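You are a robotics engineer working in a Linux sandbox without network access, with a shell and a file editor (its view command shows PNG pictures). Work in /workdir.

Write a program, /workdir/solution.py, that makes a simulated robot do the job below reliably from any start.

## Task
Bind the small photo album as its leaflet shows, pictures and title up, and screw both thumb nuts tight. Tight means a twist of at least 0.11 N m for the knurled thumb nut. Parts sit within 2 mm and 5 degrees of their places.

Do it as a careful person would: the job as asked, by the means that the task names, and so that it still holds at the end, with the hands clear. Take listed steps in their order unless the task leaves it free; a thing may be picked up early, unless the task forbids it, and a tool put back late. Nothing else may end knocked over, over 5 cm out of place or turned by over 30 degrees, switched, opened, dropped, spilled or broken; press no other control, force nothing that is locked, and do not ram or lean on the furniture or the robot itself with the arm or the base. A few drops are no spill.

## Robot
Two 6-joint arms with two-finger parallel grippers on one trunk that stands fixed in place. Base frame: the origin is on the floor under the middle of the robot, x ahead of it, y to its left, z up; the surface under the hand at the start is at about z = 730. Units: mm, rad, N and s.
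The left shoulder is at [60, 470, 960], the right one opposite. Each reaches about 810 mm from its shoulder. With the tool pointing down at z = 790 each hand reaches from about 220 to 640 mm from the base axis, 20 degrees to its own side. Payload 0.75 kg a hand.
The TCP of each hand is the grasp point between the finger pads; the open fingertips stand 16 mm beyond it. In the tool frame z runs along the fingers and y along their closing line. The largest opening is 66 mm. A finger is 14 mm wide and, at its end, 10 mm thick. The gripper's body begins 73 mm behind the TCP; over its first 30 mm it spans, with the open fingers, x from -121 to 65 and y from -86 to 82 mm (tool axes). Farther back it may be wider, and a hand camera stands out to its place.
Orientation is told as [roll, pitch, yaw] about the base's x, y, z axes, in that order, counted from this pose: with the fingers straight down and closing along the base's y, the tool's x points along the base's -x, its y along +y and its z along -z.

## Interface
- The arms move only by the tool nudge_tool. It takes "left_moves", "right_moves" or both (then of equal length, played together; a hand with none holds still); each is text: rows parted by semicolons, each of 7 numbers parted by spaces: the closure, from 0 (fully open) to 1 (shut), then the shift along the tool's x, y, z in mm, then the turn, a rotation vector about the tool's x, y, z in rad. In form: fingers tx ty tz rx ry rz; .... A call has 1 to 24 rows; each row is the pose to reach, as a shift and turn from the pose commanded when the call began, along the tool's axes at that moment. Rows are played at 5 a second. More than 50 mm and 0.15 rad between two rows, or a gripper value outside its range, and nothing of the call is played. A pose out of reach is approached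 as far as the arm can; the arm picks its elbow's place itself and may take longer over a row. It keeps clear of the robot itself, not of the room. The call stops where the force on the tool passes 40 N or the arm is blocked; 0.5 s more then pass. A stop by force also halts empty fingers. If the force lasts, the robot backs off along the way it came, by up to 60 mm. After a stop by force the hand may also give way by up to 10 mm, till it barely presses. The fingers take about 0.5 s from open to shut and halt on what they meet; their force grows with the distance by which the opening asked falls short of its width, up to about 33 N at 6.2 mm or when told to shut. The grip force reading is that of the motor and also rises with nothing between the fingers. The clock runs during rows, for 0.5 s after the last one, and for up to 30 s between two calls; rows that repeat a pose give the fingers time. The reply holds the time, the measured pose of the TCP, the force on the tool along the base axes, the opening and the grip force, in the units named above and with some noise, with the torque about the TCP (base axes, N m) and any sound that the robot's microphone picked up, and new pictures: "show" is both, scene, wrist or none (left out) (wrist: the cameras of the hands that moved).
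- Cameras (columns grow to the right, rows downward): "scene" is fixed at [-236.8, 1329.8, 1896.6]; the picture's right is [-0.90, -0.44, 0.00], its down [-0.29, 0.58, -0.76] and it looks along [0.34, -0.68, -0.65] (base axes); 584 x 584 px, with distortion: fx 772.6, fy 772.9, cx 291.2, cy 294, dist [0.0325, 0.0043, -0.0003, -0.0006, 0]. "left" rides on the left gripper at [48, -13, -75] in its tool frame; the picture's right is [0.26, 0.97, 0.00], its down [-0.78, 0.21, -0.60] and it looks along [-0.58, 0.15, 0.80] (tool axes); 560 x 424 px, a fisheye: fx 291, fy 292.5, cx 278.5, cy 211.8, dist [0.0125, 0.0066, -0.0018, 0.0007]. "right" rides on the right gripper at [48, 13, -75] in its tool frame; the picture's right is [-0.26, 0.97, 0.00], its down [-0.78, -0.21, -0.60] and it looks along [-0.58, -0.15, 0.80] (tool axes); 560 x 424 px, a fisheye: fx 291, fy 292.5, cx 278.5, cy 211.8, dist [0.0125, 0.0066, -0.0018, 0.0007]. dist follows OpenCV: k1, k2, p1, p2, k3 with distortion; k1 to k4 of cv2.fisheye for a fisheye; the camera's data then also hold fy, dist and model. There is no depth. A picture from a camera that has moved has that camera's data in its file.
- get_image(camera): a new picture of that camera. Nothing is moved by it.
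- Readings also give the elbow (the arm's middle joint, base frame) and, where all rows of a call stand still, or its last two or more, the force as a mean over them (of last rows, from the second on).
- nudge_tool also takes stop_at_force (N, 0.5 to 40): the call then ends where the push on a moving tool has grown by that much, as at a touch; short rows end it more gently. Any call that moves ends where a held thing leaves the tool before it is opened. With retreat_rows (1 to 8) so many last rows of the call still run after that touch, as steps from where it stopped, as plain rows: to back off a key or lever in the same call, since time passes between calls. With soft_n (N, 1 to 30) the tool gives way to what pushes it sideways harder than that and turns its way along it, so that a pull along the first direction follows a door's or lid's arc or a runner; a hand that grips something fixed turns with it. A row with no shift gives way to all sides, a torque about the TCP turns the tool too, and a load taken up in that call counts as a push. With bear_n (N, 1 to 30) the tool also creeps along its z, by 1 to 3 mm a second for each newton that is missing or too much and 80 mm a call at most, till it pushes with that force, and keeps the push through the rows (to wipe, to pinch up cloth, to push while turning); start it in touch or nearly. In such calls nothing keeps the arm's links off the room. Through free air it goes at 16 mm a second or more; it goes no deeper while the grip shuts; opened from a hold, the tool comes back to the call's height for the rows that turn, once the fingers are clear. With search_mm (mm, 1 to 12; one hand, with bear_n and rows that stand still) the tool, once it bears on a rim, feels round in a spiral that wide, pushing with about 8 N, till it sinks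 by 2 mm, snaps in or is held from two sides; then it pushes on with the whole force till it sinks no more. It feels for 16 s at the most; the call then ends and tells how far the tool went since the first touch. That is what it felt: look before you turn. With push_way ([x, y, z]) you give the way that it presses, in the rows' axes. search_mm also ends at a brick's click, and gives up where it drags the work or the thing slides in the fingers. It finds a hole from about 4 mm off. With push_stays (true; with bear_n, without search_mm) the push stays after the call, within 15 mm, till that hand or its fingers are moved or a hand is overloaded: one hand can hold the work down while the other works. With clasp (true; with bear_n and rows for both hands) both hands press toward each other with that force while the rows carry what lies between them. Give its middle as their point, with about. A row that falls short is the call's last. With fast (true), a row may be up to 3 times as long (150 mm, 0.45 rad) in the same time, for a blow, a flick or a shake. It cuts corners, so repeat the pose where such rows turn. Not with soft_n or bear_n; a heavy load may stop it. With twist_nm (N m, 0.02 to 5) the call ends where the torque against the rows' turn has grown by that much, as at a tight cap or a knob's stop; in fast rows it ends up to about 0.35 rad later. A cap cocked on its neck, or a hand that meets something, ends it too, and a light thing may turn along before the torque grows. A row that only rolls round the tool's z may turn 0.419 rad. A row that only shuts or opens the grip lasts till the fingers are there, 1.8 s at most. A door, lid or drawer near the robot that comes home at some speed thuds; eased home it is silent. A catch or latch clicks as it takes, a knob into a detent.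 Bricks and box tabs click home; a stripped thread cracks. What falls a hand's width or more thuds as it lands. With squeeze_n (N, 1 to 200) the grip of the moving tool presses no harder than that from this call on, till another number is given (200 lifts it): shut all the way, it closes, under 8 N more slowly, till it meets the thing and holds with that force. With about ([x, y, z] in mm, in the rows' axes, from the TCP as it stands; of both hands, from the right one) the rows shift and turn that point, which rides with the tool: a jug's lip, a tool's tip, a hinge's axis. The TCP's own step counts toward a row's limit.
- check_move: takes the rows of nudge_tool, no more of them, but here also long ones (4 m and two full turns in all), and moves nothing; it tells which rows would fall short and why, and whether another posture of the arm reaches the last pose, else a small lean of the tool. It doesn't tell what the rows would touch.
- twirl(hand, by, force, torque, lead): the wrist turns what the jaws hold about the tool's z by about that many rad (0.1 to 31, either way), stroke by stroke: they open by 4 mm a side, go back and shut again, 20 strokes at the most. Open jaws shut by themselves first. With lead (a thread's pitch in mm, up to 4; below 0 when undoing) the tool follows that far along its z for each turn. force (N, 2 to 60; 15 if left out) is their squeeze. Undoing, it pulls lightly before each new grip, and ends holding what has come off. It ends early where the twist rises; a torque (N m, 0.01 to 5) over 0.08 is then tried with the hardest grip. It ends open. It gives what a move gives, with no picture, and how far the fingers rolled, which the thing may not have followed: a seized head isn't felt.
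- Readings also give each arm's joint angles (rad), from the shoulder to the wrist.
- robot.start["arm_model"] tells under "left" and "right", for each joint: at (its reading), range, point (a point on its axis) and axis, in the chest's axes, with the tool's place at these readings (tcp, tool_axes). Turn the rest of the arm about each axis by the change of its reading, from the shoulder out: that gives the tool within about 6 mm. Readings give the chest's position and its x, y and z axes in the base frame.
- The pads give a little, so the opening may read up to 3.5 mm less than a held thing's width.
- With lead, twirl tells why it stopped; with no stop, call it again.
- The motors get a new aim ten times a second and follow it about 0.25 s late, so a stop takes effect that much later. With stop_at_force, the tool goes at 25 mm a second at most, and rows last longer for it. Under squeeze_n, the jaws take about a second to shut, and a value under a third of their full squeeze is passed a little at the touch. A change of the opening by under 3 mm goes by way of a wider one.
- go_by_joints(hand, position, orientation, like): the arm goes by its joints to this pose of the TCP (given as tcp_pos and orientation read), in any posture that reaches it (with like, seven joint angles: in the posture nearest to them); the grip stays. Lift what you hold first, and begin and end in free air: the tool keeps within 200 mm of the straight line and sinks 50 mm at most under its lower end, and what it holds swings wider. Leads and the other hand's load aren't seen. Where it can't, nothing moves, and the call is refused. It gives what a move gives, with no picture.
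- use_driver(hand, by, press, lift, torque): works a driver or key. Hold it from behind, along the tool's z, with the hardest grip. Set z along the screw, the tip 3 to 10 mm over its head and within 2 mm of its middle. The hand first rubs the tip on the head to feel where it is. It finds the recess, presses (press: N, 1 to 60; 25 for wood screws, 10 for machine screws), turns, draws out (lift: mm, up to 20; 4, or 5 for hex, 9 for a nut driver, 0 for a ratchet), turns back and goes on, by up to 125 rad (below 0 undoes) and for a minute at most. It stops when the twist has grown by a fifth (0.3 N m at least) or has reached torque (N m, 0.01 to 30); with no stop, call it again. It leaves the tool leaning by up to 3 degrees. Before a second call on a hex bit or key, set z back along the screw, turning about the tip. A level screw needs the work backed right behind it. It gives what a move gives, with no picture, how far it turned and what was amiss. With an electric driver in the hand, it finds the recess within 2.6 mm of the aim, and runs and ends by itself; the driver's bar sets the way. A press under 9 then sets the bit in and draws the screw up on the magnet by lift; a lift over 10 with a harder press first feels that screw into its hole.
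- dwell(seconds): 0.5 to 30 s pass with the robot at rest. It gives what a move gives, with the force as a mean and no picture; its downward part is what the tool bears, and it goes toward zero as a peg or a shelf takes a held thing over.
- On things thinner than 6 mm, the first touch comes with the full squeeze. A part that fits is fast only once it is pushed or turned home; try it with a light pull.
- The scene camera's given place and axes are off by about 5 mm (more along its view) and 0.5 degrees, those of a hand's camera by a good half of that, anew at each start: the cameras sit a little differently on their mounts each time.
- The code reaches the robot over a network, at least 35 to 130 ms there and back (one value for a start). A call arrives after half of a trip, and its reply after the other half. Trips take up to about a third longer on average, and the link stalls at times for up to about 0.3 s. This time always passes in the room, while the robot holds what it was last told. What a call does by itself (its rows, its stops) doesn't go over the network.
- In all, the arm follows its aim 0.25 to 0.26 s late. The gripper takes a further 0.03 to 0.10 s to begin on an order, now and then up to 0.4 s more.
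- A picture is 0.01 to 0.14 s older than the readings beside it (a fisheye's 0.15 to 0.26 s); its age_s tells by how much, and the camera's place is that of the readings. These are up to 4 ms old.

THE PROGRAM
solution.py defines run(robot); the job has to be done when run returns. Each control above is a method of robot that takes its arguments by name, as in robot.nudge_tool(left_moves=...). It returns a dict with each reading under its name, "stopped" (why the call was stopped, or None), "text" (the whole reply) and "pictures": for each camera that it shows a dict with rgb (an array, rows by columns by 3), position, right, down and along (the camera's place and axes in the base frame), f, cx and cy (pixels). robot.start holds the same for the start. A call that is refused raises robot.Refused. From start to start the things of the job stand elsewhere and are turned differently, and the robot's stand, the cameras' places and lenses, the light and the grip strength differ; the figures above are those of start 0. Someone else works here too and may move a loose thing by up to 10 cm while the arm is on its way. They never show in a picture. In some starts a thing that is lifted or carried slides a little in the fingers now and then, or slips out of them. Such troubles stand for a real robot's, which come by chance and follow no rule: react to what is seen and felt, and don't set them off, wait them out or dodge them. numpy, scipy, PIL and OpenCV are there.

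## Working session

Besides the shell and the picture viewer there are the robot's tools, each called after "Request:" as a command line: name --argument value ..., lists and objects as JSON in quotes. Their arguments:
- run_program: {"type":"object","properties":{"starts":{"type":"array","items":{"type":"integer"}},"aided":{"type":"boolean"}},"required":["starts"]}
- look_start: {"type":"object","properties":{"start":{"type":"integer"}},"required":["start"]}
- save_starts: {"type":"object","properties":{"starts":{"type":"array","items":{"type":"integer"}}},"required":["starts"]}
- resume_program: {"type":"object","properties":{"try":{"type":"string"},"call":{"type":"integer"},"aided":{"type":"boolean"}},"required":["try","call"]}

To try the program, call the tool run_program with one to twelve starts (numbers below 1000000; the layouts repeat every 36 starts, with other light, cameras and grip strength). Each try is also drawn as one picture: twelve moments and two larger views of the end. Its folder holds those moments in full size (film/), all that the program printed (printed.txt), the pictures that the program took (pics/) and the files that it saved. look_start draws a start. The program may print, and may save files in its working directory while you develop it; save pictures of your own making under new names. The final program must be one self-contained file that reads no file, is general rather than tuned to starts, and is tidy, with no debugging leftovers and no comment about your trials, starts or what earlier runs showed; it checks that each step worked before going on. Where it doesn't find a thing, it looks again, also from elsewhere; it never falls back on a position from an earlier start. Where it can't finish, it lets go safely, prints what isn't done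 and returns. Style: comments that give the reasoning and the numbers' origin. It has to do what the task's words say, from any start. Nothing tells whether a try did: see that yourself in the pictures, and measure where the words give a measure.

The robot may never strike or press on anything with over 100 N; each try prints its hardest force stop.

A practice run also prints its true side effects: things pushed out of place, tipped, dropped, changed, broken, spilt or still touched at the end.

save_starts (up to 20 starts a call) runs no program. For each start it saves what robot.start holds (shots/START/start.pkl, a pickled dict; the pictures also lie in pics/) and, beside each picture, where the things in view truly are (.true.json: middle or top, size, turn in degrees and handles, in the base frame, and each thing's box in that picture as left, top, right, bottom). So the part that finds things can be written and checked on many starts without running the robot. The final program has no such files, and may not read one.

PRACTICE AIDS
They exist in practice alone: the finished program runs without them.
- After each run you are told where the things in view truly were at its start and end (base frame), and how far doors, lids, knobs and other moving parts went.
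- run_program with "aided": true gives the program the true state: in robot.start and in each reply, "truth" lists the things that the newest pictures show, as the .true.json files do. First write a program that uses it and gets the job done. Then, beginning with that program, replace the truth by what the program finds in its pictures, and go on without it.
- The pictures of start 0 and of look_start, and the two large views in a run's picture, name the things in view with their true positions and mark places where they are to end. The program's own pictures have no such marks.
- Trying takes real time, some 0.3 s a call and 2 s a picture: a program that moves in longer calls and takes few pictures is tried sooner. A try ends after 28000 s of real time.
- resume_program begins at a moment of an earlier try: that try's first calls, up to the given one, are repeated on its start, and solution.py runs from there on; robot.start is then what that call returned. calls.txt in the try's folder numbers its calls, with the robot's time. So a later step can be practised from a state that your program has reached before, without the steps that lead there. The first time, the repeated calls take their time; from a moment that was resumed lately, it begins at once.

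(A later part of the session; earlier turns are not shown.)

```bash
cd /workdir; cat src/h_scene.py
```

```text
# ----------------------------------------------------------------------------------- the scene

PARTS_LEVEL = 747.0     # most parts lie on a rest, with their upper side at about this height
UNMOVED = spread(1.5, 1.5, 1, 0.02, 0.012, 0.015)       # how a part seems to move between postures


def shown(view, colour, points):
    """How likely each point is to show a material, and whether the picture holds it at all."""
    pixels = view.pixels(points).reshape(1, -1, 2)
    return sample(view.colour(colour), pixels)[0], sample(view.clear, pixels)[0] > 0


def share_shown(views, colour, points):
    likes, seen = np.hstack([shown(view, colour, points) for view in views])
    return (likes * seen).sum() / max(seen.sum(), len(points) / 5)


def plausible(fit):
    """Whether a part could rest there; the leaflet's drawings stand upright and higher."""
    lean = abs(fit.pose[2, 0]) if fit.shape is SPACER_STRIP else lean_of(fit.pose)
    return 715 < fit.pose[2, 3] < 800 and (fit.shape is NUT or lean < 0.7)


def sightings_in(view, shapes):
    """What a picture shows of these kinds of parts. The finds stay with the picture."""
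    unsought = [shape for shape in shapes if shape not in view.sightings]
    plan = Plan(view, PARTS_LEVEL) if unsought else None
    for shape in unsought:
        view.sightings[shape] = [Sighting(fit) for fit in find_in_view(shape, plan)
                                 if plausible(fit)]
    return [sighting for shape in shapes for sighting in view.sightings[shape]]


def jig_shown(view, place):
    """How clearly a picture shows pine around the back cover and posts on it, if it lies so."""
    rim = np.vstack([patch(190, 0, middle=(0, 42 * a)) for a in (-1, 1)])
    posts = [np.array([(x, HOLE_Y, z) for z in range(10, 33, 2)]) for x in (-HOLE_X, HOLE_X)]
    return (share_shown([view], "pine", carry(place, rim))
            * min(share_shown([view], "brass", carry(place, post)) for post in posts)) ** 2


def landmarks(views):
    """Sightings of the covers and pages, for a calibration; as yet they may differ by 45 mm."""
    shapes, chosen = [BACK_COVER, FRONT_COVER, *PAGES], []
    finds = [(view, sighting) for view in views for sighting in sightings_in(view, shapes)]
    for shape in shapes:
        own = sorted(((view, s, s.place()) for view, s in finds if s.key is shape),
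                     key=lambda find: find[1].support)
        votes = np.array([jig_shown(view, place) if shape is BACK_COVER else sighting.support
                          for view, sighting, place in own])
        if len(own) and votes.max() > 0.05:
            agree = np.array([[np.linalg.norm((a - b)[:2, 3]) < 45 and a[:3, 0] @ b[:3, 0] > 0.9
                               for *_, a in own] for *_, b in own])
            best = itertools.compress(own, agree[np.argmax(agree @ votes)])
            chosen += {view: sighting for view, sighting, _ in best}.values()
    return chosen


class Ground:
    """Where the pictures have shown free table and pine wood; newer pictures outweigh older."""

    CELL = 3.0
    SPOTS = grid(np.arange(100, 790, CELL), np.arange(-520, 680, CELL))

    def __init__(self):
        self.free, self.pine, self.table = np.zeros((3, *self.SPOTS.shape[:2]), np.float32)

    def add(self, view):
        eye = view.pose[:3, 3] - (0, 0, TABLE)
        slant = np.linalg.norm(self.SPOTS[..., :2] - eye[:2], axis=2) / eye[2]
        trust = np.clip(1.4 - slant, 0, 0.7)        # none beyond 55 degrees off the plumb
        for height in (TABLE + 15, TABLE + 1):      # a rest's top and foot
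            pixels = view.pixels(self.SPOTS + (0, 0, height))
            weight = trust * sample(view.clear, pixels)
            pine, bare = (sample(view.colour(name), pixels) for name in ("pine", "bare"))
            self.pine += weight * bare * (pine - 2 * (bare - pine) - self.pine) / 2
        self.free += weight * (sample(view.colour("table"), pixels) - self.free)
        # The table is what lies between the larger patches of its wood.
        wood = cv2.findNonZero(np.uint8(cv2.blur(self.free, (9, 9)) > 0.6))
        if wood is not None:
            cv2.fillConvexPoly(self.table, cv2.convexHull(wood), 1)

    def cells(self, points):
        """The indices of the cells that hold these points."""
        index = np.int32((points[..., :2] - self.SPOTS[0, 0, :2]) / self.CELL + 0.5)
        return tuple(np.clip(index[..., 1 - k], 0, self.free.shape[k] - 1) for k in (0, 1))

    def rests(self, jig):
        """Pose and length of each rest: the rectangle that takes in most pine and least table."""
        pine, found = self.pine * self.table, []
        pine[self.cells(carry(jig, patch(260, 104, step=2)))] = -0.3
        for length in REST_LENGTHS:
            size = (round(length / self.CELL) | 1, round(REST_WIDTH / self.CELL) | 1)
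            best, place = 0.1 * size[0] * size[1], None
            for turned, place_of in turned_maps(pine, pine > 0.3, self.SPOTS, (self.CELL,) * 2,
                                                (40, 16), 1.5):
                _, score, _, cell = cv2.minMaxLoc(box_sum(turned, size))
                if score > best:
                    best, place = score, raised(place_of(*cell), TABLE)
            if place is not None:
                found.append((place, length))
                pine[self.cells(carry(place, patch(length + 12, REST_WIDTH + 12, step=2)))] = -0.3
        return found


def same_spot(shape, place, other):
    if shape is NUT:
        return np.linalg.norm((place - other)[:2] @ (0, 0, NUT_HEIGHT / 2, 1)) < 14
    return overlap(place, other, shape.width) > 0.45


class Part:
    """A loose part as it was last seen."""

    def __init__(self, shape, place):
        self.shape, self.support = shape, 0
        self.seen = False       # by the latest pictures
        self.laid = False       # where it lies, by the robot
        self.riders = []        # the parts that came up with it when it was lifted
        self.put_at(place)

    def put_at(self, place):
        self.pose, self.covariance, self.views = place, spread(5, 5, 5, 0.1, 0.1, 0.1), []

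    def take_over(self, fit):
        """Adopts a new fit, but keeps the pictures that showed the part better."""
        before = self.middle
        self.pose, self.covariance, self.seen = fit.pose, fit.covariance, True
        moved = np.linalg.norm(self.middle - before)
        if moved > 5 or fit.support > 0.4 * self.support:
            self.support, self.views = fit.support, fit.views
        self.laid = self.laid and moved < 20

    @property
    def middle(self):
        return carry(self.pose, (0, 0, self.shape.height / 2))

    @property
    def may_be_rolled(self):
        """Whether a spacer may lean sideways, which the pictures hardly show.

        Rolled by over 11 degrees, its diagonal, it turns on in the jaws and levers the posts over.
        Only one that rests on two different heights can lie so, unless it was laid there with care.
        """
        pitch, roll = abs(self.pose[2, :2])
        return self.shape is SPACER_STRIP and not self.laid and (pitch > 0.035 or roll > 0.26)

    def is_at(self, place):
        return same_spot(self.shape, place, self.pose)

    def gap_over(self, points):
        """How far the part's underside is above each point; NaN where it isn't above or below."""
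        up = self.pose[2, :3]
        own = carry(inverse(self.pose), points)
        gaps = -own[:, 2] / up[2]
        inside = (abs(own + gaps[:, None] * up)[:, :2] < (LENGTH / 2, self.shape.width / 2)).all(1)
        return np.where(inside, gaps, np.nan)

    def meets(self, other):
        """Whether the two overlap as seen from above."""
        return other is not self and any(
            np.isfinite(flat.gap_over(carry(part.pose, part.shape.top(3)))).any()
            for flat, part in ((self, other), (other, self)) if flat.shape is not NUT)

    def lies_on(self, other):
        """Whether this part is in the way of lifting another."""
        if not self.meets(other):
            return False
        if self in other.riders or other in self.riders:
            return self in other.riders
        if self.shape is NUT:
            return other.gap_over(self.middle[None])[0] < 0
        points = carry(other.pose, other.shape.top(3) * (1, 1, 0.5))
        gaps = self.gap_over(points) + self.shape.thickness / 2
        shared = np.isfinite(gaps)
        if shared.sum() < 3:
            return False
        evidence = np.clip(gaps[shared].mean() / 5, -1, 1)
        # Where a spacer meets a leaf, the colour tells better than the heights which is on top.
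        for spacer, leaf, sign in ((self, other, 1), (other, self, -1)):
            if spacer.shape is SPACER_STRIP and leaf.shape not in (SPACER_STRIP, NUT):
                for view in spacer.views:
                    grey, seen = shown(view, "grey", points[shared])
                    evidence += sign * ((2 * grey - 1) * seen).sum() / (len(grey) + 40)
        return evidence > 0


class Scene:
    """The jig, the rests and the parts that are not yet on the posts."""

    def __init__(self, jig):
        self.jig = flat_pose(*jig[:2, 3], JIG_TOP, yaw_of(jig))
        self.ground, self.rests, self.parts = Ground(), [], []
        self.stacked = []       # the leaves on the posts
        self.nutted = {}        # for each post that has a nut, by its x: whether that is tight

    @property
    def stack_height(self):
        """The height at which the next leaf will rest; a spacer is as thick as the photos."""
        return COVER + sum(shape.thickness for shape in self.stacked)

    @property
    def next_shape(self):
        return (LEAVES + [NUT])[len(self.stacked)]

    @property
    def free_post(self):
        return -HOLE_X if HOLE_X in self.nutted else HOLE_X

    def seats(self, shape):
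        """The poses in which a part of this kind is in its place, if its turn were now."""
        if shape is NUT:
            return [self.post(self.free_post) @ flat_pose(0, 0, -NUT_SINKS, yaw)
                    for yaw in np.arange(12) * np.pi / 6]
        seat = self.jig @ pose((0, HOLE_Y - shape.hole_y, self.stack_height))
        return [seat, seat @ HALF_TURN] if shape is SPACER_STRIP else [seat]

    def post(self, x):
        """The pose of a post's tip."""
        return self.jig @ pose((x, HOLE_Y, POST_TOP))

    def offsets(self, shape, place):
        """For each hole of a part at this pose: its distance from its post, and its height over
        the place where it belongs."""
        seat = min(self.seats(shape), key=lambda seat: -seat[:3, 0] @ place[:3, 0])
        misses = carry(place, shape.holes) - carry(seat, shape.holes)
        return np.linalg.norm(misses[:, :2], axis=1), misses[:, 2]

    def is_threaded(self, shape, place):
        """Whether the part whose turn it is has the posts through its holes, if it lies so."""
        aside, above = self.offsets(shape, place)
        if shape is NUT:    # one that stands beside the post is 8 mm from it at least
            return shape is self.next_shape and aside[0] < 6 and above[0] < NUT_SINKS + 2
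        return (shape is self.next_shape and aside.max() < 3 and place[2, 2] > 0.95
                and -5 < above.min() and above.max() < POST_TOP - self.stack_height - 3)

    def is_over_seat(self, part):
        """Whether a loose part reaches over the stack."""
        points = carry(inverse(self.jig), carry(part.pose, part.shape.top()))
        over = (abs(points[:, :2]) < (LENGTH / 2 + 2, LEAF_WIDTH / 2 + 2)).all(1)
        return (over & (points[:, 2] > self.stack_height + 1)).any()

    def surface(self, without):
        """Points, a millimetre apart, on the upper side of everything but one part."""
        fixtures = [(raised(self.jig, TABLE - JIG_TOP), JIG)]
        fixtures += [(place, rest_patches(length)) for place, length in self.rests]
        points = [carry(place, patch(length, width, height, 1, middle))
                  for place, patches in fixtures for length, width, height, middle in patches]
        # Beside a spacer the photos of the page below stand as high as the spacer will.
        top = self.stacked[-1] if self.stacked else BACK_COVER
        top = PAGES[0] if top.is_page else BACK_COVER
        things = [(top, raised(self.jig, self.stack_height - top.thickness))]
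        things += [(NUT, self.post(x)) for x in self.nutted]
        things += [(part.shape, part.pose) for part in self.parts if part is not without]
        return np.vstack(points + [carry(place, shape.top(1)) for shape, place in things])

    def rider(self, part, lifted, view):
        """The neighbour, if any, that has come up with a part that is now at the pose `lifted`."""
        for other in filter(part.meets, self.parts):
            up, down = (Fit(other.shape, [view], move @ other.pose, spread(4, 4, 4, 0.1, 0.1, 0.05))
                        for move in (lifted @ inverse(part.pose), np.eye(4)))
            say('  rider?', other.shape.name, 'up %.0f %.2f down %.0f %.2f' % (up.support, up.share, down.support, down.share))  # dbg
            if believable(up) and up.share > 0.45 and up.support > 1.3 * down.support:
                return other
        return None

    def of(self, shape):
        return [part for part in self.parts if part.shape is shape]

    def update(self, views):
        """Takes in new pictures, made with empty hands."""
        shapes, due = dict.fromkeys(LEAVES[len(self.stacked):] + [NUT]), self.next_shape
        for view in views:
            self.ground.add(view)
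            sightings_in(view, shapes)
        self.rests = self.ground.rests(self.jig)
        parts = [part for shape in shapes for part in self.revise(shape, views)]
        if due in BLANKS and not any(part.shape is due and part.seen for part in parts):
            if blanks := self.revise(BLANKS[due], views):
                parts = blanks + [part for part in parts if part.shape is not due]
        self.parts = parts
        self.parts = [part for part in parts if not self.is_mirage(part)]

    def revise(self, shape, views):
        """The parts of one kind: those that the pictures confirm or at least don't rule out."""
        known, fits, found = self.of(shape), [], []
        finds = [(view, sighting) for view in views for sighting in sightings_in(view, [shape])]
        for view, sighting in sorted(finds, key=lambda find: -find[1].support):
            guess = sighting.place()
            on_table = self.ground.table[self.ground.cells(guess[:3, 3])]
            if on_table and not any(same_spot(shape, guess, fit.pose) for _, fit in fits):
                fit = confirmed(shape, views, guess, first_doubt(view, guess), shape is NUT)
                fits += [(fit.support, fit)] if fit else []
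        # What is known of a part counts too, unless a fresh find explains the pictures better.
        for part in known:
            part.seen = False
            fit = confirmed(shape, views, part.pose, part.covariance + UNMOVED)
            fits += [(1.2 * fit.support, fit)] if fit else []
        for _, fit in sorted(fits, key=lambda entry: -entry[0]):
            if not any(part.is_at(fit.pose) for part in found):
                found.append(next((part for part in known
                                   if part.is_at(fit.pose) and part not in found),
                                  Part(shape, fit.pose)))
                found[-1].take_over(fit)
        unseen = [part for part in known if part not in found
                  and not any(other.is_at(part.pose) for other in found)
                  and share_shown(views, "bare", carry(part.pose, shape.core)) < 0.35 + 0.3 * (shape is NUT)]
        parts = sorted(found, key=lambda part: -part.support) + unseen
        return parts if shape in (SPACER_STRIP, NUT) else parts[:1]

    def is_mirage(self, part):
        """Whether a find is a part that is in its place already, or a spot in a photo."""
        if part.shape is SPACER_STRIP and self.stacked:
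            top = self.seats(SPACER_STRIP)[0]
            below = part.middle[2] < top[2, 3] - 1 or self.stacked[-1] is SPACER_STRIP
            aside = np.linalg.norm(carry(inverse(top), part.middle)[1:])
            return below and part.is_at(top) and aside < 9
        if part.shape is NUT:
            on_post = any(part.is_at(self.post(x)) for x in self.nutted)
            around = part.middle + ring(6) * 6
            return on_post or any((leaf.gap_over(around) > -PAGE_PHOTOS).all()
                                  for leaf in self.parts if leaf.shape.is_page)
        return False


def confirmed(shape, views, guess, doubt, any_way_up=False):
    """A fit to the four pictures that show a spot best, if two of them bear it out."""
    def worth(view):
        seen = shown(view, "bare", carry(guess, shape.top(10)))[1].mean()
        return seen / np.linalg.norm(view.pose[:3, 3] - guess[:3, 3]) ** 2 if seen > 0.25 else 0

    views = sorted(filter(worth, views), key=worth)[-4:]
    if len(views) < 2:
        return None
    fit = Fit(shape, views, guess, doubt)
    if any_way_up and believable(fit):
        fit = fit_nut(views, fit.pose)
    least = (8, 0.5) if shape is NUT else (12, 0.25)
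    agreeing = sum(w.sum() > least[0] and w.mean() > least[1] for w in fit.weights if len(w))
    solid = share_shown(views, "bare", carry(fit.pose, shape.core)) < 0.2
    return fit if believable(fit) and plausible(fit) and agreeing >= 2 and solid else None
```

```bash
cd /workdir; cat src/i_planning.py
```

```text
# ------------------------------------------------------------------------------------ planning
# A hold is a part's pose in the tool's axes. Choices are weighed by costs without a unit.

GRIP_DEPTH = 2.5            # how far the fingertips reach below a leaf where there is room
NUT_DEPTH = 5.5             # and beyond the middle of a nut's head
TILTS = np.radians(np.arange(-30, 51, 5))       # beyond these the gripper's body meets the table
REGRASP_COST = 4.0          # of laying a part down somewhere better and taking it again
STAND_FRONT, STAND_TOP = 184.0, 847.0           # the robot's own stand, with a margin
# The hand's outermost points: the ends of the fingers' rail, the camera, the bracket opposite
# to it and the fingers' backs.
HAND = np.array([(x, side * y, z) for side in (-1, 1) for x, y, z in (
    (10, 86, -73), (-10, 86, -73), (65, 15, -73), (65, 15, -100), (-110, 20, -88),
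    (-125, 20, -125), (-24, 30, -38), (10, 45, -55), (-10, 45, -55))], float)


def opening_for(shape):
    """Five millimetres to spare on each side, as far as the gripper opens."""
    return min(FULL_OPENING, shape.width + 10)


def spots_of(places, points):
    """The same points carried by each of several poses."""
    turned = np.asarray(points, float) @ places[..., :3, :3].swapaxes(-1, -2)
    return turned + places[..., None, :3, 3]


def tilt_of(tools):
    return np.arctan2(-tools[..., 2, 0], -tools[..., 2, 2])


def reach_costs(arm, tools):
    """An arm's cost for each pose; it is endless where the hand would meet the robot's stand."""
    points = spots_of(tools, HAND)
    meets = ((points[..., 0] < STAND_FRONT) & (points[..., 2] < STAND_TOP)).any(-1)
    return np.where(meets, np.inf, arm.kinematics.stretch(tools))


class Relief:
    """The heights of all that the hand must keep clear of, with 2 mm to spare all round."""

    CELL = 1.5
    CORNER, SIZE = np.array([0.0, -600.0]), np.array([600, 900])
    BODY = patch(180, 164, -73, 26, middle=(-28, 0))        # the gripper's, from its description

    def __init__(self, scene, without):
        points = scene.surface(without)
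        points = points[np.argsort(points[:, 2])]
        heights = np.full(self.SIZE, TABLE, np.float32)
        heights[self.cells(points)] = points[:, 2]
        self.heights, self.wide, self.broad = (cv2.dilate(heights, np.ones((cells, cells)))
                                               for cells in (3, 9, 17))

    def cells(self, points):
        index = np.clip(np.int32((points[..., :2] - self.CORNER) / self.CELL), 0, self.SIZE - 1)
        return index[..., 0], index[..., 1]

    def under(self, points):
        return self.heights[self.cells(points)]

    def lift(self, tools, shape=None, wide=False):
        """How far the tool must rise from each pose to grip or free a part there, or stay shut.

        With `wide` the fingers keep 6 mm away from things.
        """
        held, inner = (shape.width / 2, opening_for(shape) / 2) if shape else (0, 0)
        finger = [(x, y, FINGERTIP) for x in (-7, 0, 7)
                  for y in (held, inner, inner + 5, inner + 9.5)]
        finger += [(x, inner + y, FINGERTIP - rise) for rise in (12, 40)
                   for x in (-7 - 0.35 * rise, 0, 8 + 0.2 * rise) for y in (0, 9.5 + 0.5 * rise)]
        fingers = spots_of(tools, np.vstack([finger, np.multiply(finger, (1, -1, 1))]))
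        body = spots_of(tools, self.BODY)
        below = (self.wide if wide else self.heights)[self.cells(fingers)]
        return np.maximum((below - fingers[..., 2]).max(1, initial=0),
                          (self.broad[self.cells(body)] - body[..., 2]).max(1) + 3)


# Across a leaf, with the camera toward either end, at any offset from the middle and any tilt.
LEAF_GRASPS = np.array([flip @ tool_pose(offset, 0, 0, 0, tilt) @ pose((0, 0, -FINGERTIP))
                        for flip in (np.eye(4), HALF_TURN) for offset in range(-75, 76, 10)
                        for tilt in TILTS])


def rolled(place, angle, height=0.0):
    """A leaf's pose, turned about a line along it."""
    return place @ pose((0, 0, height), (angle, 0, 0)) @ pose((0, 0, -height))


def grip_frame(part):
    """A part's pose as the hand takes it. A spacer is too narrow to tell its roll."""
    if part.shape is not SPACER_STRIP:
        return part.pose
    return rolled(part.pose, -np.arctan2(*part.pose[2, 1:3]), SPACER / 2)


def leaf_grasps(part, relief):
    """Poses of the tool at a leaf or spacer, what each lacks of the full depth, and its cost."""
    shape, place = part.shape, grip_frame(part)
    # The hand leans sideways as the leaf does, or 3 degrees less so that its lower finger gets
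    # deeper. Gripped more askew, a leaf turns onto its edge in the jaws.
    eases = (0, -0.05 * np.sign(place[2, 1])) if abs(place[2, 1]) > 0.05 else (0,)
    frames = np.repeat([rolled(place, ease) for ease in eases], len(LEAF_GRASPS), axis=0)
    tools = frames @ np.tile(LEAF_GRASPS, (len(eases), 1, 1))
    corners = [(x, side * shape.width / 2, FINGERTIP) for side in (-1, 1) for x in (-7, 7)]
    higher_tip = spots_of(inverse(place) @ tools, corners)[..., 2].reshape(-1, 2, 2).min(2).max(1)
    tools[:, :3, 3] -= frames[:, :3, 2] * (higher_tip + GRIP_DEPTH)[:, None]
    lift = relief.lift(tools, shape)
    tools[:, :3, 3] += frames[:, :3, 2] * lift[:, None]
    # Under 1.5 mm of bite a grasp grows doubtful; on a page the photos' edge may still catch.
    lacking = np.maximum(0, lift - GRIP_DEPTH - (shape.thickness - 1.5))
    return tools, lift, (0.15 * lift + (0.4 if shape.is_page else 2.0) * lacking ** 1.5
                         + 0.12 * np.minimum(relief.lift(tools, shape, wide=True), 5))


def nut_grasps(part, relief):
    """Poses of the tool at a nut's head. The jaws close across the axis of one that leans."""
    axis, asides = part.pose[:3, 2], np.array([-3.5, 0, 3.5])
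    yaws = np.arange(24) * np.pi / 12
    if lean_of(part.pose) > 0.3:
        yaws = np.arctan2(axis[1], axis[0]) + np.array([0, np.pi])
    tools = np.array([tool_pose(*carry(part.pose, (0, 0, NUT_HEAD)), yaw, tilt)
                      @ pose((aside, 0, NUT_DEPTH - FINGERTIP))
                      for yaw in yaws for tilt in TILTS for aside in asides])
    lift = relief.lift(tools, NUT)
    tools[:, 2, 3] += lift
    # Laid down at the utmost tilt, the nut should stand nearly upright.
    tilts = tilt_of(inverse(part.pose) @ tools)
    return tools, lift, ((lift / 2.5) ** 2 + abs(np.resize(asides, len(tools))) / 3
                         + abs(tilts - np.clip(tilts, TILTS[0], TILTS[-1])) / 0.05)


def seating_costs(arm, shape, grasps, seats, relief, leeway=1.0):
    """What it costs to bring a part to each seat (rows) with each grasp (in the part's axes).

    Also returns how far above its seat it must be let go, which is little for a leaf: one that
    falls down the posts tends to wedge. A spacer is let go over the photos beside it.
    """
    tools = (np.array(seats)[:, None] @ grasps).reshape(-1, 4, 4)
    lift = relief.lift(tools, shape)
    tilt = tilt_of(tools)
    limit = {SPACER_STRIP: 3.0, NUT: -3.5}.get(shape, 0.0) + 4 * leeway
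    possible = ((lift < limit) & (abs(tools[:, 2, 1]) < 0.09 * leeway)
                & (abs(tilt - 0.1) < 0.45 + 0.1 * leeway))
    costs = np.where(possible, reach_costs(arm, tools) + (tilt / 0.38) ** 2, np.inf)
    return costs.reshape(len(seats), -1), lift.reshape(len(seats), -1)


def offset_costs(shape, grasps):
    """Best is 20 mm toward the camera's end: then the camera sees both holes of a held leaf."""
    offsets = spots_of(grasps, [(0, 0, FINGERTIP)])[:, 0, 0] * -np.sign(grasps[:, 1, 1])
    return ((offsets - 20) / (30 if shape is SPACER_STRIP else 45)) ** 2 * (shape is not NUT)


def failure_costs(tools, failures):
    """Poses near one at which the hand has failed are shunned."""
    apart = [np.linalg.norm((tools - failure)[:, :3, 1:] * (60, 20, 1), axis=(1, 2))
             for failure in failures]
    return sum(3 * np.exp(-(distance / 20) ** 2) for distance in apart)


def reaches_from_above(arm, tool):
    return arm.reaches(tool, backed(tool, 100))


class Grasp:
    """The cheapest way to take a part: straight to its seat or, failing that, to lay it down.

    A hand that is `poised` over the part stays there unless another grasp is clearly better.
    """

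    def __init__(self, scene, arms, part, seats, failures, poised=None):
        self.part, self.wanted, self.cost = part, bool(seats) and not part.may_be_rolled, np.inf
        shape, relief = part.shape, Relief(scene, part)
        tools, lifts, costs = (nut_grasps if shape is NUT else leaf_grasps)(part, relief)
        costs = costs + failure_costs(tools, failures)
        grasps = inverse(grip_frame(part)) @ tools
        awkward = offset_costs(shape, grasps) + (tilt_of(tools) / 0.9) ** 2
        options = []
        for arm in arms:
            taking = costs + reach_costs(arm, tools)
            if poised:
                apart = np.linalg.norm((tools - poised.tool)[:, :3] * (40, 40, 40, 1), axis=(1, 2))
                taking += np.where(arm is poised.arm, np.minimum(apart / 40, 0.8), 0.8)
            ways = [(None, REGRASP_COST * bool(seats) + awkward / 2)]
            if self.wanted:
                ways += zip(seats, seating_costs(arm, shape, grasps, seats, relief)[0] + awkward)
            options += [(taking[i] + cost[i], arm, seat, i) for seat, cost in ways
                        for i in np.flatnonzero(taking + cost < 60)]
        reaches = functools.cache(lambda arm, i: reaches_from_above(arm, tools[i]))
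        for total, arm, seat, i in sorted(options, key=lambda option: option[0])[:600]:
            if reaches(arm, i) and (seat is None or reaches_from_above(arm, seat @ grasps[i])):
                self.cost, self.arm, self.tool, self.lift = total, arm, tools[i], lifts[i]
                self.direct = seat is not None  # dbg
                break

    def stations(self, scene):
        """Where the hand looks at the part from, on its way down."""
        height = max(40, Relief(scene, None).lift(self.tool[None], FRONT_COVER)[0] + 15)
        return backed(self.tool, height + 55), backed(self.tool, height)


class Pull:
    """The cheapest way to draw a leaf from where the hand can't straddle it.

    That is close to the robot's stand or far out. The shut fingers reach in at a slant, hook
    behind the leaf near one end and go by `way`, toward the middle of the table.
    """

    def __init__(self, scene, arms, part, failures):
        self.part, self.cost, relief = part, np.inf, Relief(scene, part)
        across, lengths = unit(np.cross(part.pose[:3, 0], (0, 0, 1))), np.arange(0, 81, 5.0)
        # A page is pulled more unwillingly than a spacer, since it may plough under others.
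        effort = (2 if part.shape is SPACER_STRIP else 3) * REGRASP_COST
        for side, offset, swerve, tilt in itertools.product((-1, 1), (-75, -60, -45, 45, 60, 75),
                                                            (-0.4, 0, 0.4), (0.55, 0.7)):
            back, front = carry(part.pose, [(offset, way * part.shape.width / 2, 0)
                                            for way in (side, -side)])
            way = turn((0, 0, swerve)) @ across * side
            hook = back - across * side * (6 + 10 * abs(swerve)) - (0, 0, GRIP_DEPTH)
            tool = tool_pose(*hook, np.arctan2(way[1], way[0]), tilt) @ pose((-7, 0, -FINGERTIP))
            lifts = relief.lift(np.array([pose(way * length) @ tool for length in lengths]))
            ahead = relief.under(front + (lengths + 3)[:, None] * way)
            count = np.cumprod((lifts < GRIP_DEPTH + 2) & (ahead < front[2] + 4)).sum()
            if count < 5 or not scene.ground.table[scene.ground.cells(hook)]:
                continue
            tool, way = raised(tool, lifts[:count].max()), way * lengths[count - 1]
            for arm in arms:
                middle = (380, scene.jig[1, 3] + 0.3 * arm.kinematics.shoulder[1])
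                before, after = (np.linalg.norm(spot[:2] - middle) for spot in (back, back + way))
                cost = (effort + after / 200 + (after - before) / 25 + abs(swerve) + tilt
                        + (reach_costs(arm, tool[None]) + failure_costs(tool[None], failures))[0])
                if (after < before - 10 and cost < self.cost
                        and arm.reaches(tool, pose(way) @ tool, tool @ pose((0, 0, -150)))):
                    self.cost, self.arm, self.tool, self.way = cost, arm, tool, way

    def stations(self, scene):
        """The fingers go in along their own length, which passes under the edge of the stand."""
        return self.tool @ pose((0, 0, -150)), self.tool @ pose((0, 0, -95))


def plan_seating(scene, arm, part, hold, seats=None):
    """The seat for a held part and the height over it at which to let go; None if none suits."""
    seats, grasp = seats or scene.seats(part.shape), inverse(hold)
    costs, lifts = seating_costs(arm, part.shape, grasp[None], seats, Relief(scene, part), 1.8)
    return next(((seats[i], lifts[i, 0]) for i in np.argsort(costs[:, 0])
                 if costs[i, 0] < np.inf and reaches_from_above(arm, seats[i] @ grasp)), None)


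def resting_places(scene, shape, relief):
    """Level poses in which a part can lie, on free table or across a rest, and their costs."""
    ground = scene.ground
    free = (ground.free > 0.5) & (relief.under(ground.SPOTS) == TABLE)
    room = cv2.distanceTransform(cv2.medianBlur(np.uint8(free), 3), cv2.DIST_L2, 3) * ground.CELL
    spots = ground.SPOTS[::4, ::4][room[::4, ::4] > shape.width / 2 + 12] + (0, 0, TABLE)
    places = np.tile([flat_pose(0, 0, 0, yaw) for yaw in np.arange(24) * np.pi / 12],
                     (len(spots), 1, 1))
    places[:, :3, 3] = np.repeat(spots, 24, axis=0)
    outline = patch(shape.length, shape.width, step=12)
    spare = room[ground.cells(spots_of(places, outline))].min(1, initial=99)
    places, costs = places[spare > 7], 18 / np.minimum(spare[spare > 7], 30)
    # Rails give the fingers room to reach below a leaf. Laid over one rail only, it tips by some
    # degrees until its other end is on the table.
    across = [(rest @ flat_pose(x, y, RAIL_HEIGHT, np.radians(side * 90 + skew)), abs(y) / 70)
              for rest, length in scene.rests for side in (-1, 1) for skew in (-30, -15, 0, 15, 30)
              for y in (-100, -80, -12, 0, 12, 80, 100) for x in np.arange(-length, length, 8)
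              if abs(x) + 60 * abs(np.tan(np.radians(skew))) + shape.width / 4 + 15 < length / 2]
    if across and shape is not NUT:
        across, tipping = map(np.array, zip(*across))
        around = spots_of(across, patch(shape.length + 10, shape.width + 10, step=8))
        clear = (np.isin(relief.under(around) - TABLE, (0, REST_BOARD, RAIL_HEIGHT)).all(1)
                 & (ground.table[ground.cells(around)].mean(1) > 0.9))
        places, costs = np.vstack([places, across[clear]]), np.r_[costs, tipping[clear]]
    return places, costs + np.linalg.norm(places[:, :2, 3] - scene.jig[:2, 3], axis=1) / 300


def plan_parking(scene, arms, arm, part, grasp):
    """Where to lay a held part down so that it can be taken to its seat from there.

    `grasp` is the tool's pose in the part's axes. Returns the part's pose as it is let go.
    """
    shape, relief = part.shape, Relief(scene, part)
    places, costs = resting_places(scene, shape, relief)
    costs += reach_costs(arm, places @ grasp)
    order = np.argsort(costs)[:min(4000, np.isfinite(costs).sum())]
    places, costs = places[order], costs[order]
    # The next grasps that would do, reckoned with the fingertips as low as the part's underside.
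    nexts = np.array([flip @ tool_pose(offset * (shape is not NUT), 0, 7 * abs(np.sin(tilt)), 0, tilt)
                      @ pose((0, 0, -FINGERTIP)) for flip in (np.eye(4), HALF_TURN)
                      for offset in (20, 40) for tilt in TILTS[2:-2:2]])
    onward = np.full(len(places), 2 * REGRASP_COST)
    for other in arms:
        seating = seating_costs(other, shape, nexts, scene.seats(shape), relief)[0].min(0)
        onward = np.minimum(onward, (reach_costs(other, places[:, None] @ nexts) + seating
                                     + offset_costs(shape, nexts)).min(1, initial=np.inf))
    lifts = relief.lift(places @ grasp, shape)
    for i in np.argsort(costs + onward + lifts / 8)[:400]:
        place = raised(places[i], lifts[i])
        if reaches_from_above(arm, place @ grasp):
            return place
    return None


def choose(scene, arms, failures, poised=None):
    """The next move: the part whose turn it is or else what lies on it or over its seat."""
    shape, options = scene.next_shape, []
    in_the_way = [part for part in scene.parts if scene.is_over_seat(part)]
    for part in scene.of(shape):
        first, moves = (in_the_way + [part])[0], 0
        while moves < 3 and (upper := [other for other in scene.parts if other.lies_on(first)]):
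            first, moves = upper[0], moves + 1
        due = first.shape is shape and all(other is first for other in in_the_way)
        plan = Grasp(scene, arms, first, scene.seats(shape) * due, failures, poised)
        if plan.cost > 2 * REGRASP_COST and first.shape is not NUT:
            plan = min(plan, Pull(scene, arms, first, failures), key=lambda plan: plan.cost)
        # A part with few edges found may be half hidden, or not there at all.
        doubtful = part.support < 60 and shape is not NUT
        options.append((plan.cost + 10 * moves + 2 * doubtful, plan))
    cost, plan = min(options, key=lambda option: option[0], default=(np.inf, None))
    return plan if cost < np.inf else None
```

```bash
cd /workdir; cat src/k_job.py
```

```text
# ------------------------------------------------------------------------------------- the job

# Where to aim, relative to the posts, when a part has met their tips instead of going on.
RETRIES = [(0, 0), (0, 0), (0, 1.6), (0, -1.6), (1.6, 0), (-1.6, 0)]
EMPTY = 0.6         # an opening; the thinnest part, a page's board, holds the fingers wider apart
STROKE = 2.85       # the last joint tightens from this reading to its negative; its range is 3.14
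# N m: a little over the 0.11 that is asked for. The arm stops late and so twists on until the pads
# slip on the nut's rim, which they do from about 0.14 N m with a weak grip.
TWIST = 0.125

MOST_STEPS, MOST_SETBACKS, MOST_SEARCHES = 90, 12, 3    # the job itself takes about 30 steps


class Job(Hands):
    """Does one step after another, each chosen by what the pictures show at that time."""

    def __init__(self, robot):
        super().__init__(robot)
        self.scene, self.failures, self.searches = None, [], 0
        self.part, self.hold = None, None       # what is in the hand, and how
        self.low_edge = 1       # which of its long edges, by its own y, was nearer the fingertips

    @property
    def done(self):
        return self.scene is not None and sum(self.scene.nutted.values()) == 2

    def step(self):
        if self.scene is None:
            self.scene = self.survey()
            tell(self.scene, self.arms)  # dbg
        for x, tight in self.scene.nutted.items():
            if not tight:
                return self.screw(x)
        for part in self.scene.parts:
            if self.scene.is_threaded(part.shape, part.pose):
                return self.accept(part)
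        plan = choose(self.scene, self.arms, self.failures)
        if plan is None:
            self.searches += 1
            say('search for', self.scene.next_shape.name)  # dbg
            self.search(self.scene, self.searches)
            tell(self.scene)  # dbg
            return
        plan = self.approach(plan)
        if isinstance(plan, Pull):
            self.pull(plan)
        elif plan:
            self.take(plan)
            if not (plan.wanted and self.seat()):
                self.lay_down()

    def approach(self, plan):
        """Looks at a part from close by. Returns the plan as it then stands, if it still holds."""
        self.use(plan.arm)
        say('PLAN', describe(plan))  # dbg
        self.arm.grip(FULL_OPENING)
        far, near = plan.stations(self.scene)
        self.arm.travel(far)
        views = [self.arm.look()]
        self.arm.glide(near)
        views.append(self.arm.look())
        self.scene.update(views)
        if not plan.part.seen:      # it may have been moved between the two pictures
            say('  unseen')  # dbg
            self.arm.glide(far)
            self.scene.update([views[1], self.arm.look()])
            self.arm.glide(near)
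        anew = choose(self.scene, self.arms, self.failures, plan)
        say('  anew', describe(anew))  # dbg
        if anew is None or anew.arm is not plan.arm or anew.part is not plan.part:
            return None
        step = step_between(plan.tool, anew.tool)
        if np.linalg.norm(step[:3]) > 35 or np.linalg.norm(step[3:]) > 0.4:
            return None
        return anew

    def take(self, plan):
        arm, part, shape = self.arm, plan.part, plan.part.shape
        arm.grip(opening_for(shape))
        arm.glide(backed(plan.tool, 28), 10)
        arm.glide(backed(plan.tool, 14), 6)
        arm.trim(backed(plan.tool, 14), [(0, 0, FINGERTIP)], 0.9)
        self.failures.append(plan.tool)
        # Fingers that can't reach the full depth are pressed lightly on what is beneath them.
        arm.sink(arm.tool[2, 3] - plan.tool[2, 3] + min(plan.lift, 3.0), 4)
        say('  down', sb(plan.tool, arm.tool))  # dbg
        arm.grip(0)
        say('  closed', arm.opening, sb(plan.tool, arm.tool))  # dbg
        if not EMPTY < arm.opening < shape.width + 3:
            raise Setback(f"the fingers missed the {shape.name}")
        self.part, self.hold = part, centred(shape, inverse(arm.tool) @ part.pose, arm.opening)
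        self.low_edge = np.sign(part.pose[:3, 1] @ arm.tool[:3, 2])
        below = arm.tool
        arm.glide(backed(below, 45), 8)
        view = self.measure_hold()
        self.failures.pop()
        if rider := self.scene.rider(part, arm.tool @ self.hold, view):
            arm.glide(backed(below, 12), 8)
            arm.glide(below, 4, free=False)
            self.let_go(arm.tool @ self.hold).riders.append(rider)
            raise Setback(f"the {rider.shape.name} comes up with the {shape.name}")
        self.scene.ground.free[self.scene.ground.cells(carry(part.pose, shape.top(2, 6)))] = 1

    def may_hold(self, shape):
        """Whether the opening suits a part; a page may be held by its photos, 36 mm wide."""
        least = 30 if shape.is_page else shape.width - 5
        return least < self.arm.opening < shape.width + 3

    def measure_hold(self):
        """Measures how the part sits in the fingers, where it may slide; returns the picture."""
        arm, shape = self.arm, self.part.shape
        view = arm.look()
        if not self.may_hold(shape):
            raise Setback(f"the {shape.name} has slipped")
        roll = 0.005 if shape is SPACER_STRIP else 0.06     # a spacer is too narrow to show it
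        doubts = [spread(3, 1, 2, roll, 0.06, 0.015), spread(10, 2, 6, 2.5 * roll, 0.25, 0.03)]
        if shape is NUT:
            doubts = [spread(2, 0.5, 1, 0.01, 0.01, 0.01), spread(4, 0.5, 3, 0.01, 0.01, 0.01)]
        for doubt in doubts:
            fit = Fit(shape, [view], arm.tool @ self.hold, doubt)
            say('  hold', sb(self.hold, inverse(arm.tool) @ fit.pose), 'n%d %.2f' % (fit.support, fit.share), arm.opening)  # dbg
            if believable(fit) and fit.share > 0.5:
                break
        if believable(fit):
            self.hold = inverse(arm.tool) @ fit.pose
        elif shape is not NUT:      # the fingers hide most of a nut
            raise Setback(f"the {shape.name} isn't to be seen in the fingers")
        return view

    def let_go(self, place):
        """Opens the fingers and draws back; the part is taken to lie at this pose."""
        arm, part = self.arm, self.part
        arm.relax()
        arm.grip(opening_for(part.shape))
        self.part = None
        part.put_at(place)
        arm.glide(backed(arm.tool, 50), 8)
        arm.grip(FULL_OPENING)
        return part

    def seat(self):
        """Puts the held part in its place. Returns False if it can't be done with this hold."""
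        plan = plan_seating(self.scene, self.arm, self.part, self.hold)
        if plan is None:
            return False
        return (self.set_on_post if self.part.shape is NUT else self.thread)(plan[0])

    def holding(self, place, height, aside=(0, 0)):
        """The tool's pose that has the held part at a height over a place."""
        return pose((*aside, height)) @ place @ inverse(self.hold)

    def heights(self):
        """How far each hole of the held part is above its seat."""
        return self.scene.offsets(self.part.shape, self.arm.tool @ self.hold)[1]

    def thread(self, seat):
        """Lowers a leaf over both posts. It is on once it has sunk well below their tips."""
        arm, shape, tips = self.arm, self.part.shape, POST_TOP - self.scene.stack_height
        arm.travel(self.holding(seat, tips + 35))
        self.measure_hold()
        for aside in RETRIES:
            plan = plan_seating(self.scene, arm, self.part, self.hold, [seat])
            if plan is None:
                return False
            arm.glide(self.holding(seat, tips + 15, aside), 7)
            arm.glide(self.holding(seat, tips + 5, aside), 4)
            self.measure_hold()
            arm.trim(self.holding(seat, tips + 5, aside), carry(self.hold, shape.holes), 0.6)
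            say('  over', sb(raised(seat, tips), arm.tool @ self.hold))  # dbg
            depth = np.clip(tips - plan[1], 7, 10)
            arm.sink(self.heights().mean() - tips + depth, 3)
            self.measure_hold()
            say('  in', sb(raised(seat, tips), arm.tool @ self.hold), self.heights() - tips, 'lift %.1f' % plan[1])  # dbg
            if self.heights().max() < tips - depth / 2:
                if self.heights().mean() > plan[1] + 2:
                    arm.glide(self.holding(seat, plan[1]), 4, free=False)
                self.inspect(self.let_go(seat))
                return True
            arm.glide(raised(arm.tool, 25), 6, free=False)
        raise Setback(f"the {shape.name} doesn't go onto the posts")

    def set_on_post(self, seat):
        """Lowers a nut onto its post, where it holds so that lifting it would lift the album.

        It sinks by only 3.5 mm, and a picture doesn't tell its height that well. So it is first
        touched down on the front cover, 35 mm from the post.
        """
        arm, scene = self.arm, self.scene
        beside = seat.copy()
        beside[:3, 3] = carry(scene.jig, (0.45 * scene.free_post, 10, scene.stack_height))
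        arm.travel(self.holding(beside, 30))
        for aside in RETRIES:
            self.measure_hold()
            arm.glide(self.holding(beside, 20), 8)
            arm.glide(self.holding(beside, 3), 4)
            if not arm.touch_down(5):
                raise Setback("the nut doesn't meet the front cover")
            # The picture is sure only across its line of sight.
            nut = arm.tool @ self.hold
            sight = nut[:3, 3] - arm.kinematics.camera_pose(arm.joints)[:3, 3]
            say('  gauge %.1f' % (nut[2, 3] - beside[2, 3]))  # dbg
            self.hold = inverse(arm.tool) @ pose(sight * (beside - nut)[2, 3] / sight[2]) @ nut
            arm.glide(self.holding(beside, 28), 8)
            arm.glide(self.holding(seat, NUT_SINKS + 18, aside), 8)
            arm.glide(self.holding(seat, NUT_SINKS + 5, aside), 4)
            if arm.trim(self.holding(seat, NUT_SINKS + 5, aside), [self.hold[:3, 3]], 0.5) > 2:
                arm.glide(raised(arm.tool, 15), 6)
                continue
            say('  over', sb(seat, arm.tool @ self.hold))  # dbg
            arm.sink(self.heights()[0], 3)
            arm.touch_down(3)
            say('  in', sb(seat, arm.tool @ self.hold))  # dbg
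            miss, height = scene.offsets(NUT, arm.tool @ self.hold)
            if miss[0] < 4 and height[0] < 0.6 * NUT_SINKS:
                self.let_go(seat)
                return True
            arm.glide(raised(arm.tool, 20), 6, free=False)
        raise Setback("the nut doesn't go onto its post")

    def inspect(self, part):
        """Measures where a part that was just let go has come to lie."""
        views = [self.arm.look()]
        self.arm.glide(backed(self.arm.tool, 40))
        views.append(self.arm.look())
        fit = confirmed(part.shape, views, part.pose, spread(2, 2, 3, 0.04, 0.04, 0.02), part.shape is NUT)
        say('  PLACED', part.shape.name, fit and (sb(part.pose, fit.pose), round(fit.support), round(fit.share, 2)))  # dbg
        if fit:
            part.take_over(fit)
        else:
            self.scene.parts.remove(part)
            self.look_at(self.scene, part.middle)

    def accept(self, part):
        """Takes a part that is on the posts into the album."""
        scene = self.scene
        if part.shape is NUT:
            scene.nutted[scene.free_post] = False
        else:
            if scene.offsets(part.shape, part.pose)[1].max() > 2.5:
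                self.press_down(part)
            scene.stacked.append(part.shape)
        scene.parts.remove(part)
        self.failures.clear()
        self.searches = 0
        say('DONE', part.shape.name)  # dbg

    def upright_over(self, spot):
        """Takes the arm that best reaches a spot, and returns its tool's pose, fingertips there."""
        places = [tool_pose(*spot + (0, 0, FINGERTIP), yaw) for yaw in np.arange(8) * np.pi / 4]
        options = [(reach_costs(arm, place[None])[0] + 0.1 * (arm is not self.arm), arm, place)
                   for arm in self.arms for place in places if arm.reaches(place, raised(place, 60))]
        if not options:
            raise Setback("no hand reaches the posts")
        _, arm, place = min(options, key=lambda option: option[0])
        self.use(arm)
        return place

    def press_down(self, part):
        """Pushes a leaf that hangs on the posts down, beside the hole that is higher."""
        say('  press down', self.scene.offsets(part.shape, part.pose))  # dbg
        higher = max(part.shape.holes, key=lambda hole: carry(part.pose, hole)[2])
        spot = carry(part.pose, higher * (0.6, 1, 1))
        place = self.upright_over(np.r_[spot[:2], JIG_TOP + self.scene.stack_height])
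        self.arm.grip(0)
        self.arm.travel(raised(place, 45))
        self.arm.glide(raised(place, -2), 4, free=False)
        self.arm.glide(raised(place, 45), 10)

    def lay_down(self):
        """Lays the held part where it is out of the way and easy to take again."""
        arm, part = self.arm, self.part
        grasp = inverse(self.hold)
        if part.shape is NUT:       # as nearly upright as the hand can set it down
            grasp = (tool_pose(0, 0, NUT_HEAD + 1.5, 0, np.clip(tilt_of(grasp), TILTS[0], TILTS[-1]))
                     @ pose(-carry(self.hold, (0, 0, NUT_HEAD))))
        elif arm.opening < part.shape.height + 1:   # on its edge; leaning, it falls back as it lay
            grasp = (pose((0, self.low_edge * part.shape.width / 2, 2), (self.low_edge * 0.35, 0, 0))
                     @ inverse(centred(SPACER_STRIP, self.hold, 0)))
        place = plan_parking(self.scene, self.arms, arm, part, grasp)
        say('  lay down', place is not None and show(place))  # dbg
        if place is None:
            place, grasp = part.pose, inverse(self.hold)
        arm.travel(backed(place @ grasp, 45))
        if part.shape is not NUT:
            with contextlib.suppress(Setback):      # if it can't be seen, it is laid down blindly
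                self.measure_hold()
                grasp = inverse(self.hold)
        arm.glide(backed(place @ grasp, 14), 10)
        arm.glide(place @ grasp, 5, free=False)
        self.let_go(place).laid = True

    def pull(self, plan):
        arm = self.arm
        self.failures.append(plan.tool)
        arm.grip(0)
        arm.glide(plan.tool @ pose((0, 0, -40)), 10)
        arm.glide(plan.tool @ pose((0, 0, -12)), 8)
        arm.glide(raised(plan.tool, -1.5), 4, free=False)
        say('  hook', sb(plan.tool, arm.tool))  # dbg
        arm.glide(pose(plan.way) @ raised(plan.tool, -1.5), 6, free=False)
        arm.glide(pose(-0.15 * plan.way) @ raised(arm.tool, 8), 6, free=False)
        arm.rise()
        self.scene.parts.remove(plan.part)
        self.look_at(self.scene, plan.part.middle + plan.way / 2)

    def screw(self, x):
        """Runs a nut down its post, in strokes of the last joint alone, until it resists twice.

        The arm stops a quarter of a second late, and meanwhile the fingers roll off a nut that is
        fast. So the strokes are slow, and slower still once the nut has resisted.
        """
        top = self.upright_over(self.scene.post(x)[:3, 3] - (0, 0, 1))
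        arm, resisted = self.arm, False
        top = top @ pose(rotation=(0, 0, arm.joints_for(top)[5] * arm.kinematics.unscrews - STROKE))
        arm.grip(opening_for(NUT))
        arm.travel(raised(top, 30))
        for stroke in range(16):
            place = raised(top, -0.5 * min(stroke, 6))      # the nut sinks 0.7 mm with a stroke
            miss = (arm.tool - place)[:3, 3]
            if np.linalg.norm(miss) > 4:
                arm.glide(raised(place, 14), 6)
                arm.glide(raised(place, 1), 4)
            elif miss[2] > 1:
                arm.press(miss[2])
            arm.trim(place, [(0, 0, FINGERTIP)], 0.6 if stroke == 0 or resisted else 1.2)
            arm.relax()
            arm.grip(0)
            if not self.may_hold(NUT):
                del self.scene.nutted[x]
                raise Setback("there is no nut on the post")
            before = arm.tool  # dbg
            if stroke % 8 == 0 and not resisted:        # a light push makes the thread catch
                arm.press(3)
            try:
                arm.roll(*((STROKE - 1.5, 0.07) if resisted else (-STROKE, 0.22)), twist_nm=TWIST)
                resisted = False
                say('    ', stroke, 'free', (before - place)[:3, 3], (arm.tool - place)[:3, 3], arm.last[arm.side + '_ft_torque'][2], arm.last[arm.side + '_gripper_force'])  # dbg
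            except Stopped as stop:
                twisted = "torque" in str(stop)
                self.scene.nutted[x], resisted = resisted and twisted, twisted
                say('    ', stroke, 'STOP', (before - place)[:3, 3], (arm.tool - place)[:3, 3], 'at %.2f' % (arm.joints[5] * arm.kinematics.unscrews), arm.last[arm.side + '_gripper_force'])  # dbg
                arm.take_aim()
            arm.relax()
            arm.grip(opening_for(NUT))
            spy(arm, stroke)  # dbg
            if self.scene.nutted[x]:
                arm.glide(raised(arm.tool, 50), 8)
                return
            if np.linalg.norm((arm.tool - place)[:2, 3]) > 3:
                arm.glide(raised(arm.tool, 20), 6)
            arm.roll(STROKE)
        raise Setback("the nut doesn't come tight")

    def get_clear(self):
        """After a setback: draws the hand up and lays down what it still holds."""
        arm, scene = self.arm, self.scene
        arm.take_aim()
        arm.grip(0 if self.part else min(FULL_OPENING, max(arm.opening + 8, opening_for(NUT))))
        if self.part and arm.opening < EMPTY:
            scene.parts.remove(self.part)
            self.part = None
        elif self.part and scene.is_threaded(self.part.shape, arm.tool @ self.hold):
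            self.let_go(arm.tool @ self.hold)
        arm.rise()
        if self.part:
            self.lay_down()

    def recover(self):
        """Gets clear and looks at what has become of the spot where the hand was."""
        spot = carry(self.arm.tool, (0, 0, FINGERTIP))
        self.get_clear()
        if self.scene:
            self.look_at(self.scene, spot)
            tell(self.scene)  # dbg

    def work(self):
        """Goes on until the album is bound, or until too many steps have failed."""
        setbacks, shaken = [], False
        for _ in range(MOST_STEPS):
            try:
                if shaken:
                    self.recover()
                shaken = False
                self.step()
            except (Setback, self.arm.robot.Refused, np.linalg.LinAlgError) as setback:
                say('SETBACK', setback)  # dbg
                setbacks, shaken = setbacks + [setback], True
            if self.done or len(setbacks) > MOST_SETBACKS or self.searches > MOST_SEARCHES:
                break
            if self.arm.robot.n > CAP: break  # dbg
        print('setbacks', len(setbacks), 'calls', self.arm.robot.n, 'cpu %.0f' % time.process_time())  # dbg
        if setbacks and not self.done:
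            print(f"The last setback was that {setbacks[-1]}.")

    def leave(self):
        """Lets go of whatever is still held, takes the hand away and tells what isn't done."""
        for act in (self.get_clear, self.arm.park):
            with contextlib.suppress(Setback, self.arm.robot.Refused):
                act()
        stacked, nutted = (self.scene.stacked, self.scene.nutted) if self.scene else ([], {})
        undone = [f"the {shape.name} isn't on the posts" for shape in LEAVES[len(stacked):]]
        undone += ["a thumb nut isn't tight"] * (2 - sum(nutted.values()))
        print("Not done: " + "; ".join(undone) + "." if undone else "The album is bound.")


def centred(shape, hold, opening):
    """A hold as the jaws make it: they turn a part square and push it to their middle."""
    if shape is NUT:
        return pose((0, -carry(hold, (0, 0, NUT_HEAD))[1], 0)) @ hold
    side = np.sign(hold[1, 1])
    along = unit(hold[:3, 0] * (1, 0, 1))
    across = (0, side, 0) if shape is SPACER_STRIP else unit(hold[:3, 1] - hold[:3, 1] @ along * along)
    # A page that is held by its photos sits off the middle; the pads give by about 1.3 mm.
    aside = side * max(0.0, shape.width - opening - 1.3) / 2 * shape.is_page
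    return pose((hold[0, 3], aside, hold[2, 3]),
                np.column_stack([along, across, np.cross(along, across)]))


def run(robot):
    robot = Tap(robot)  # dbg
    job = Job(robot)
    try:
        job.work()
    finally:
        job.leave()
```

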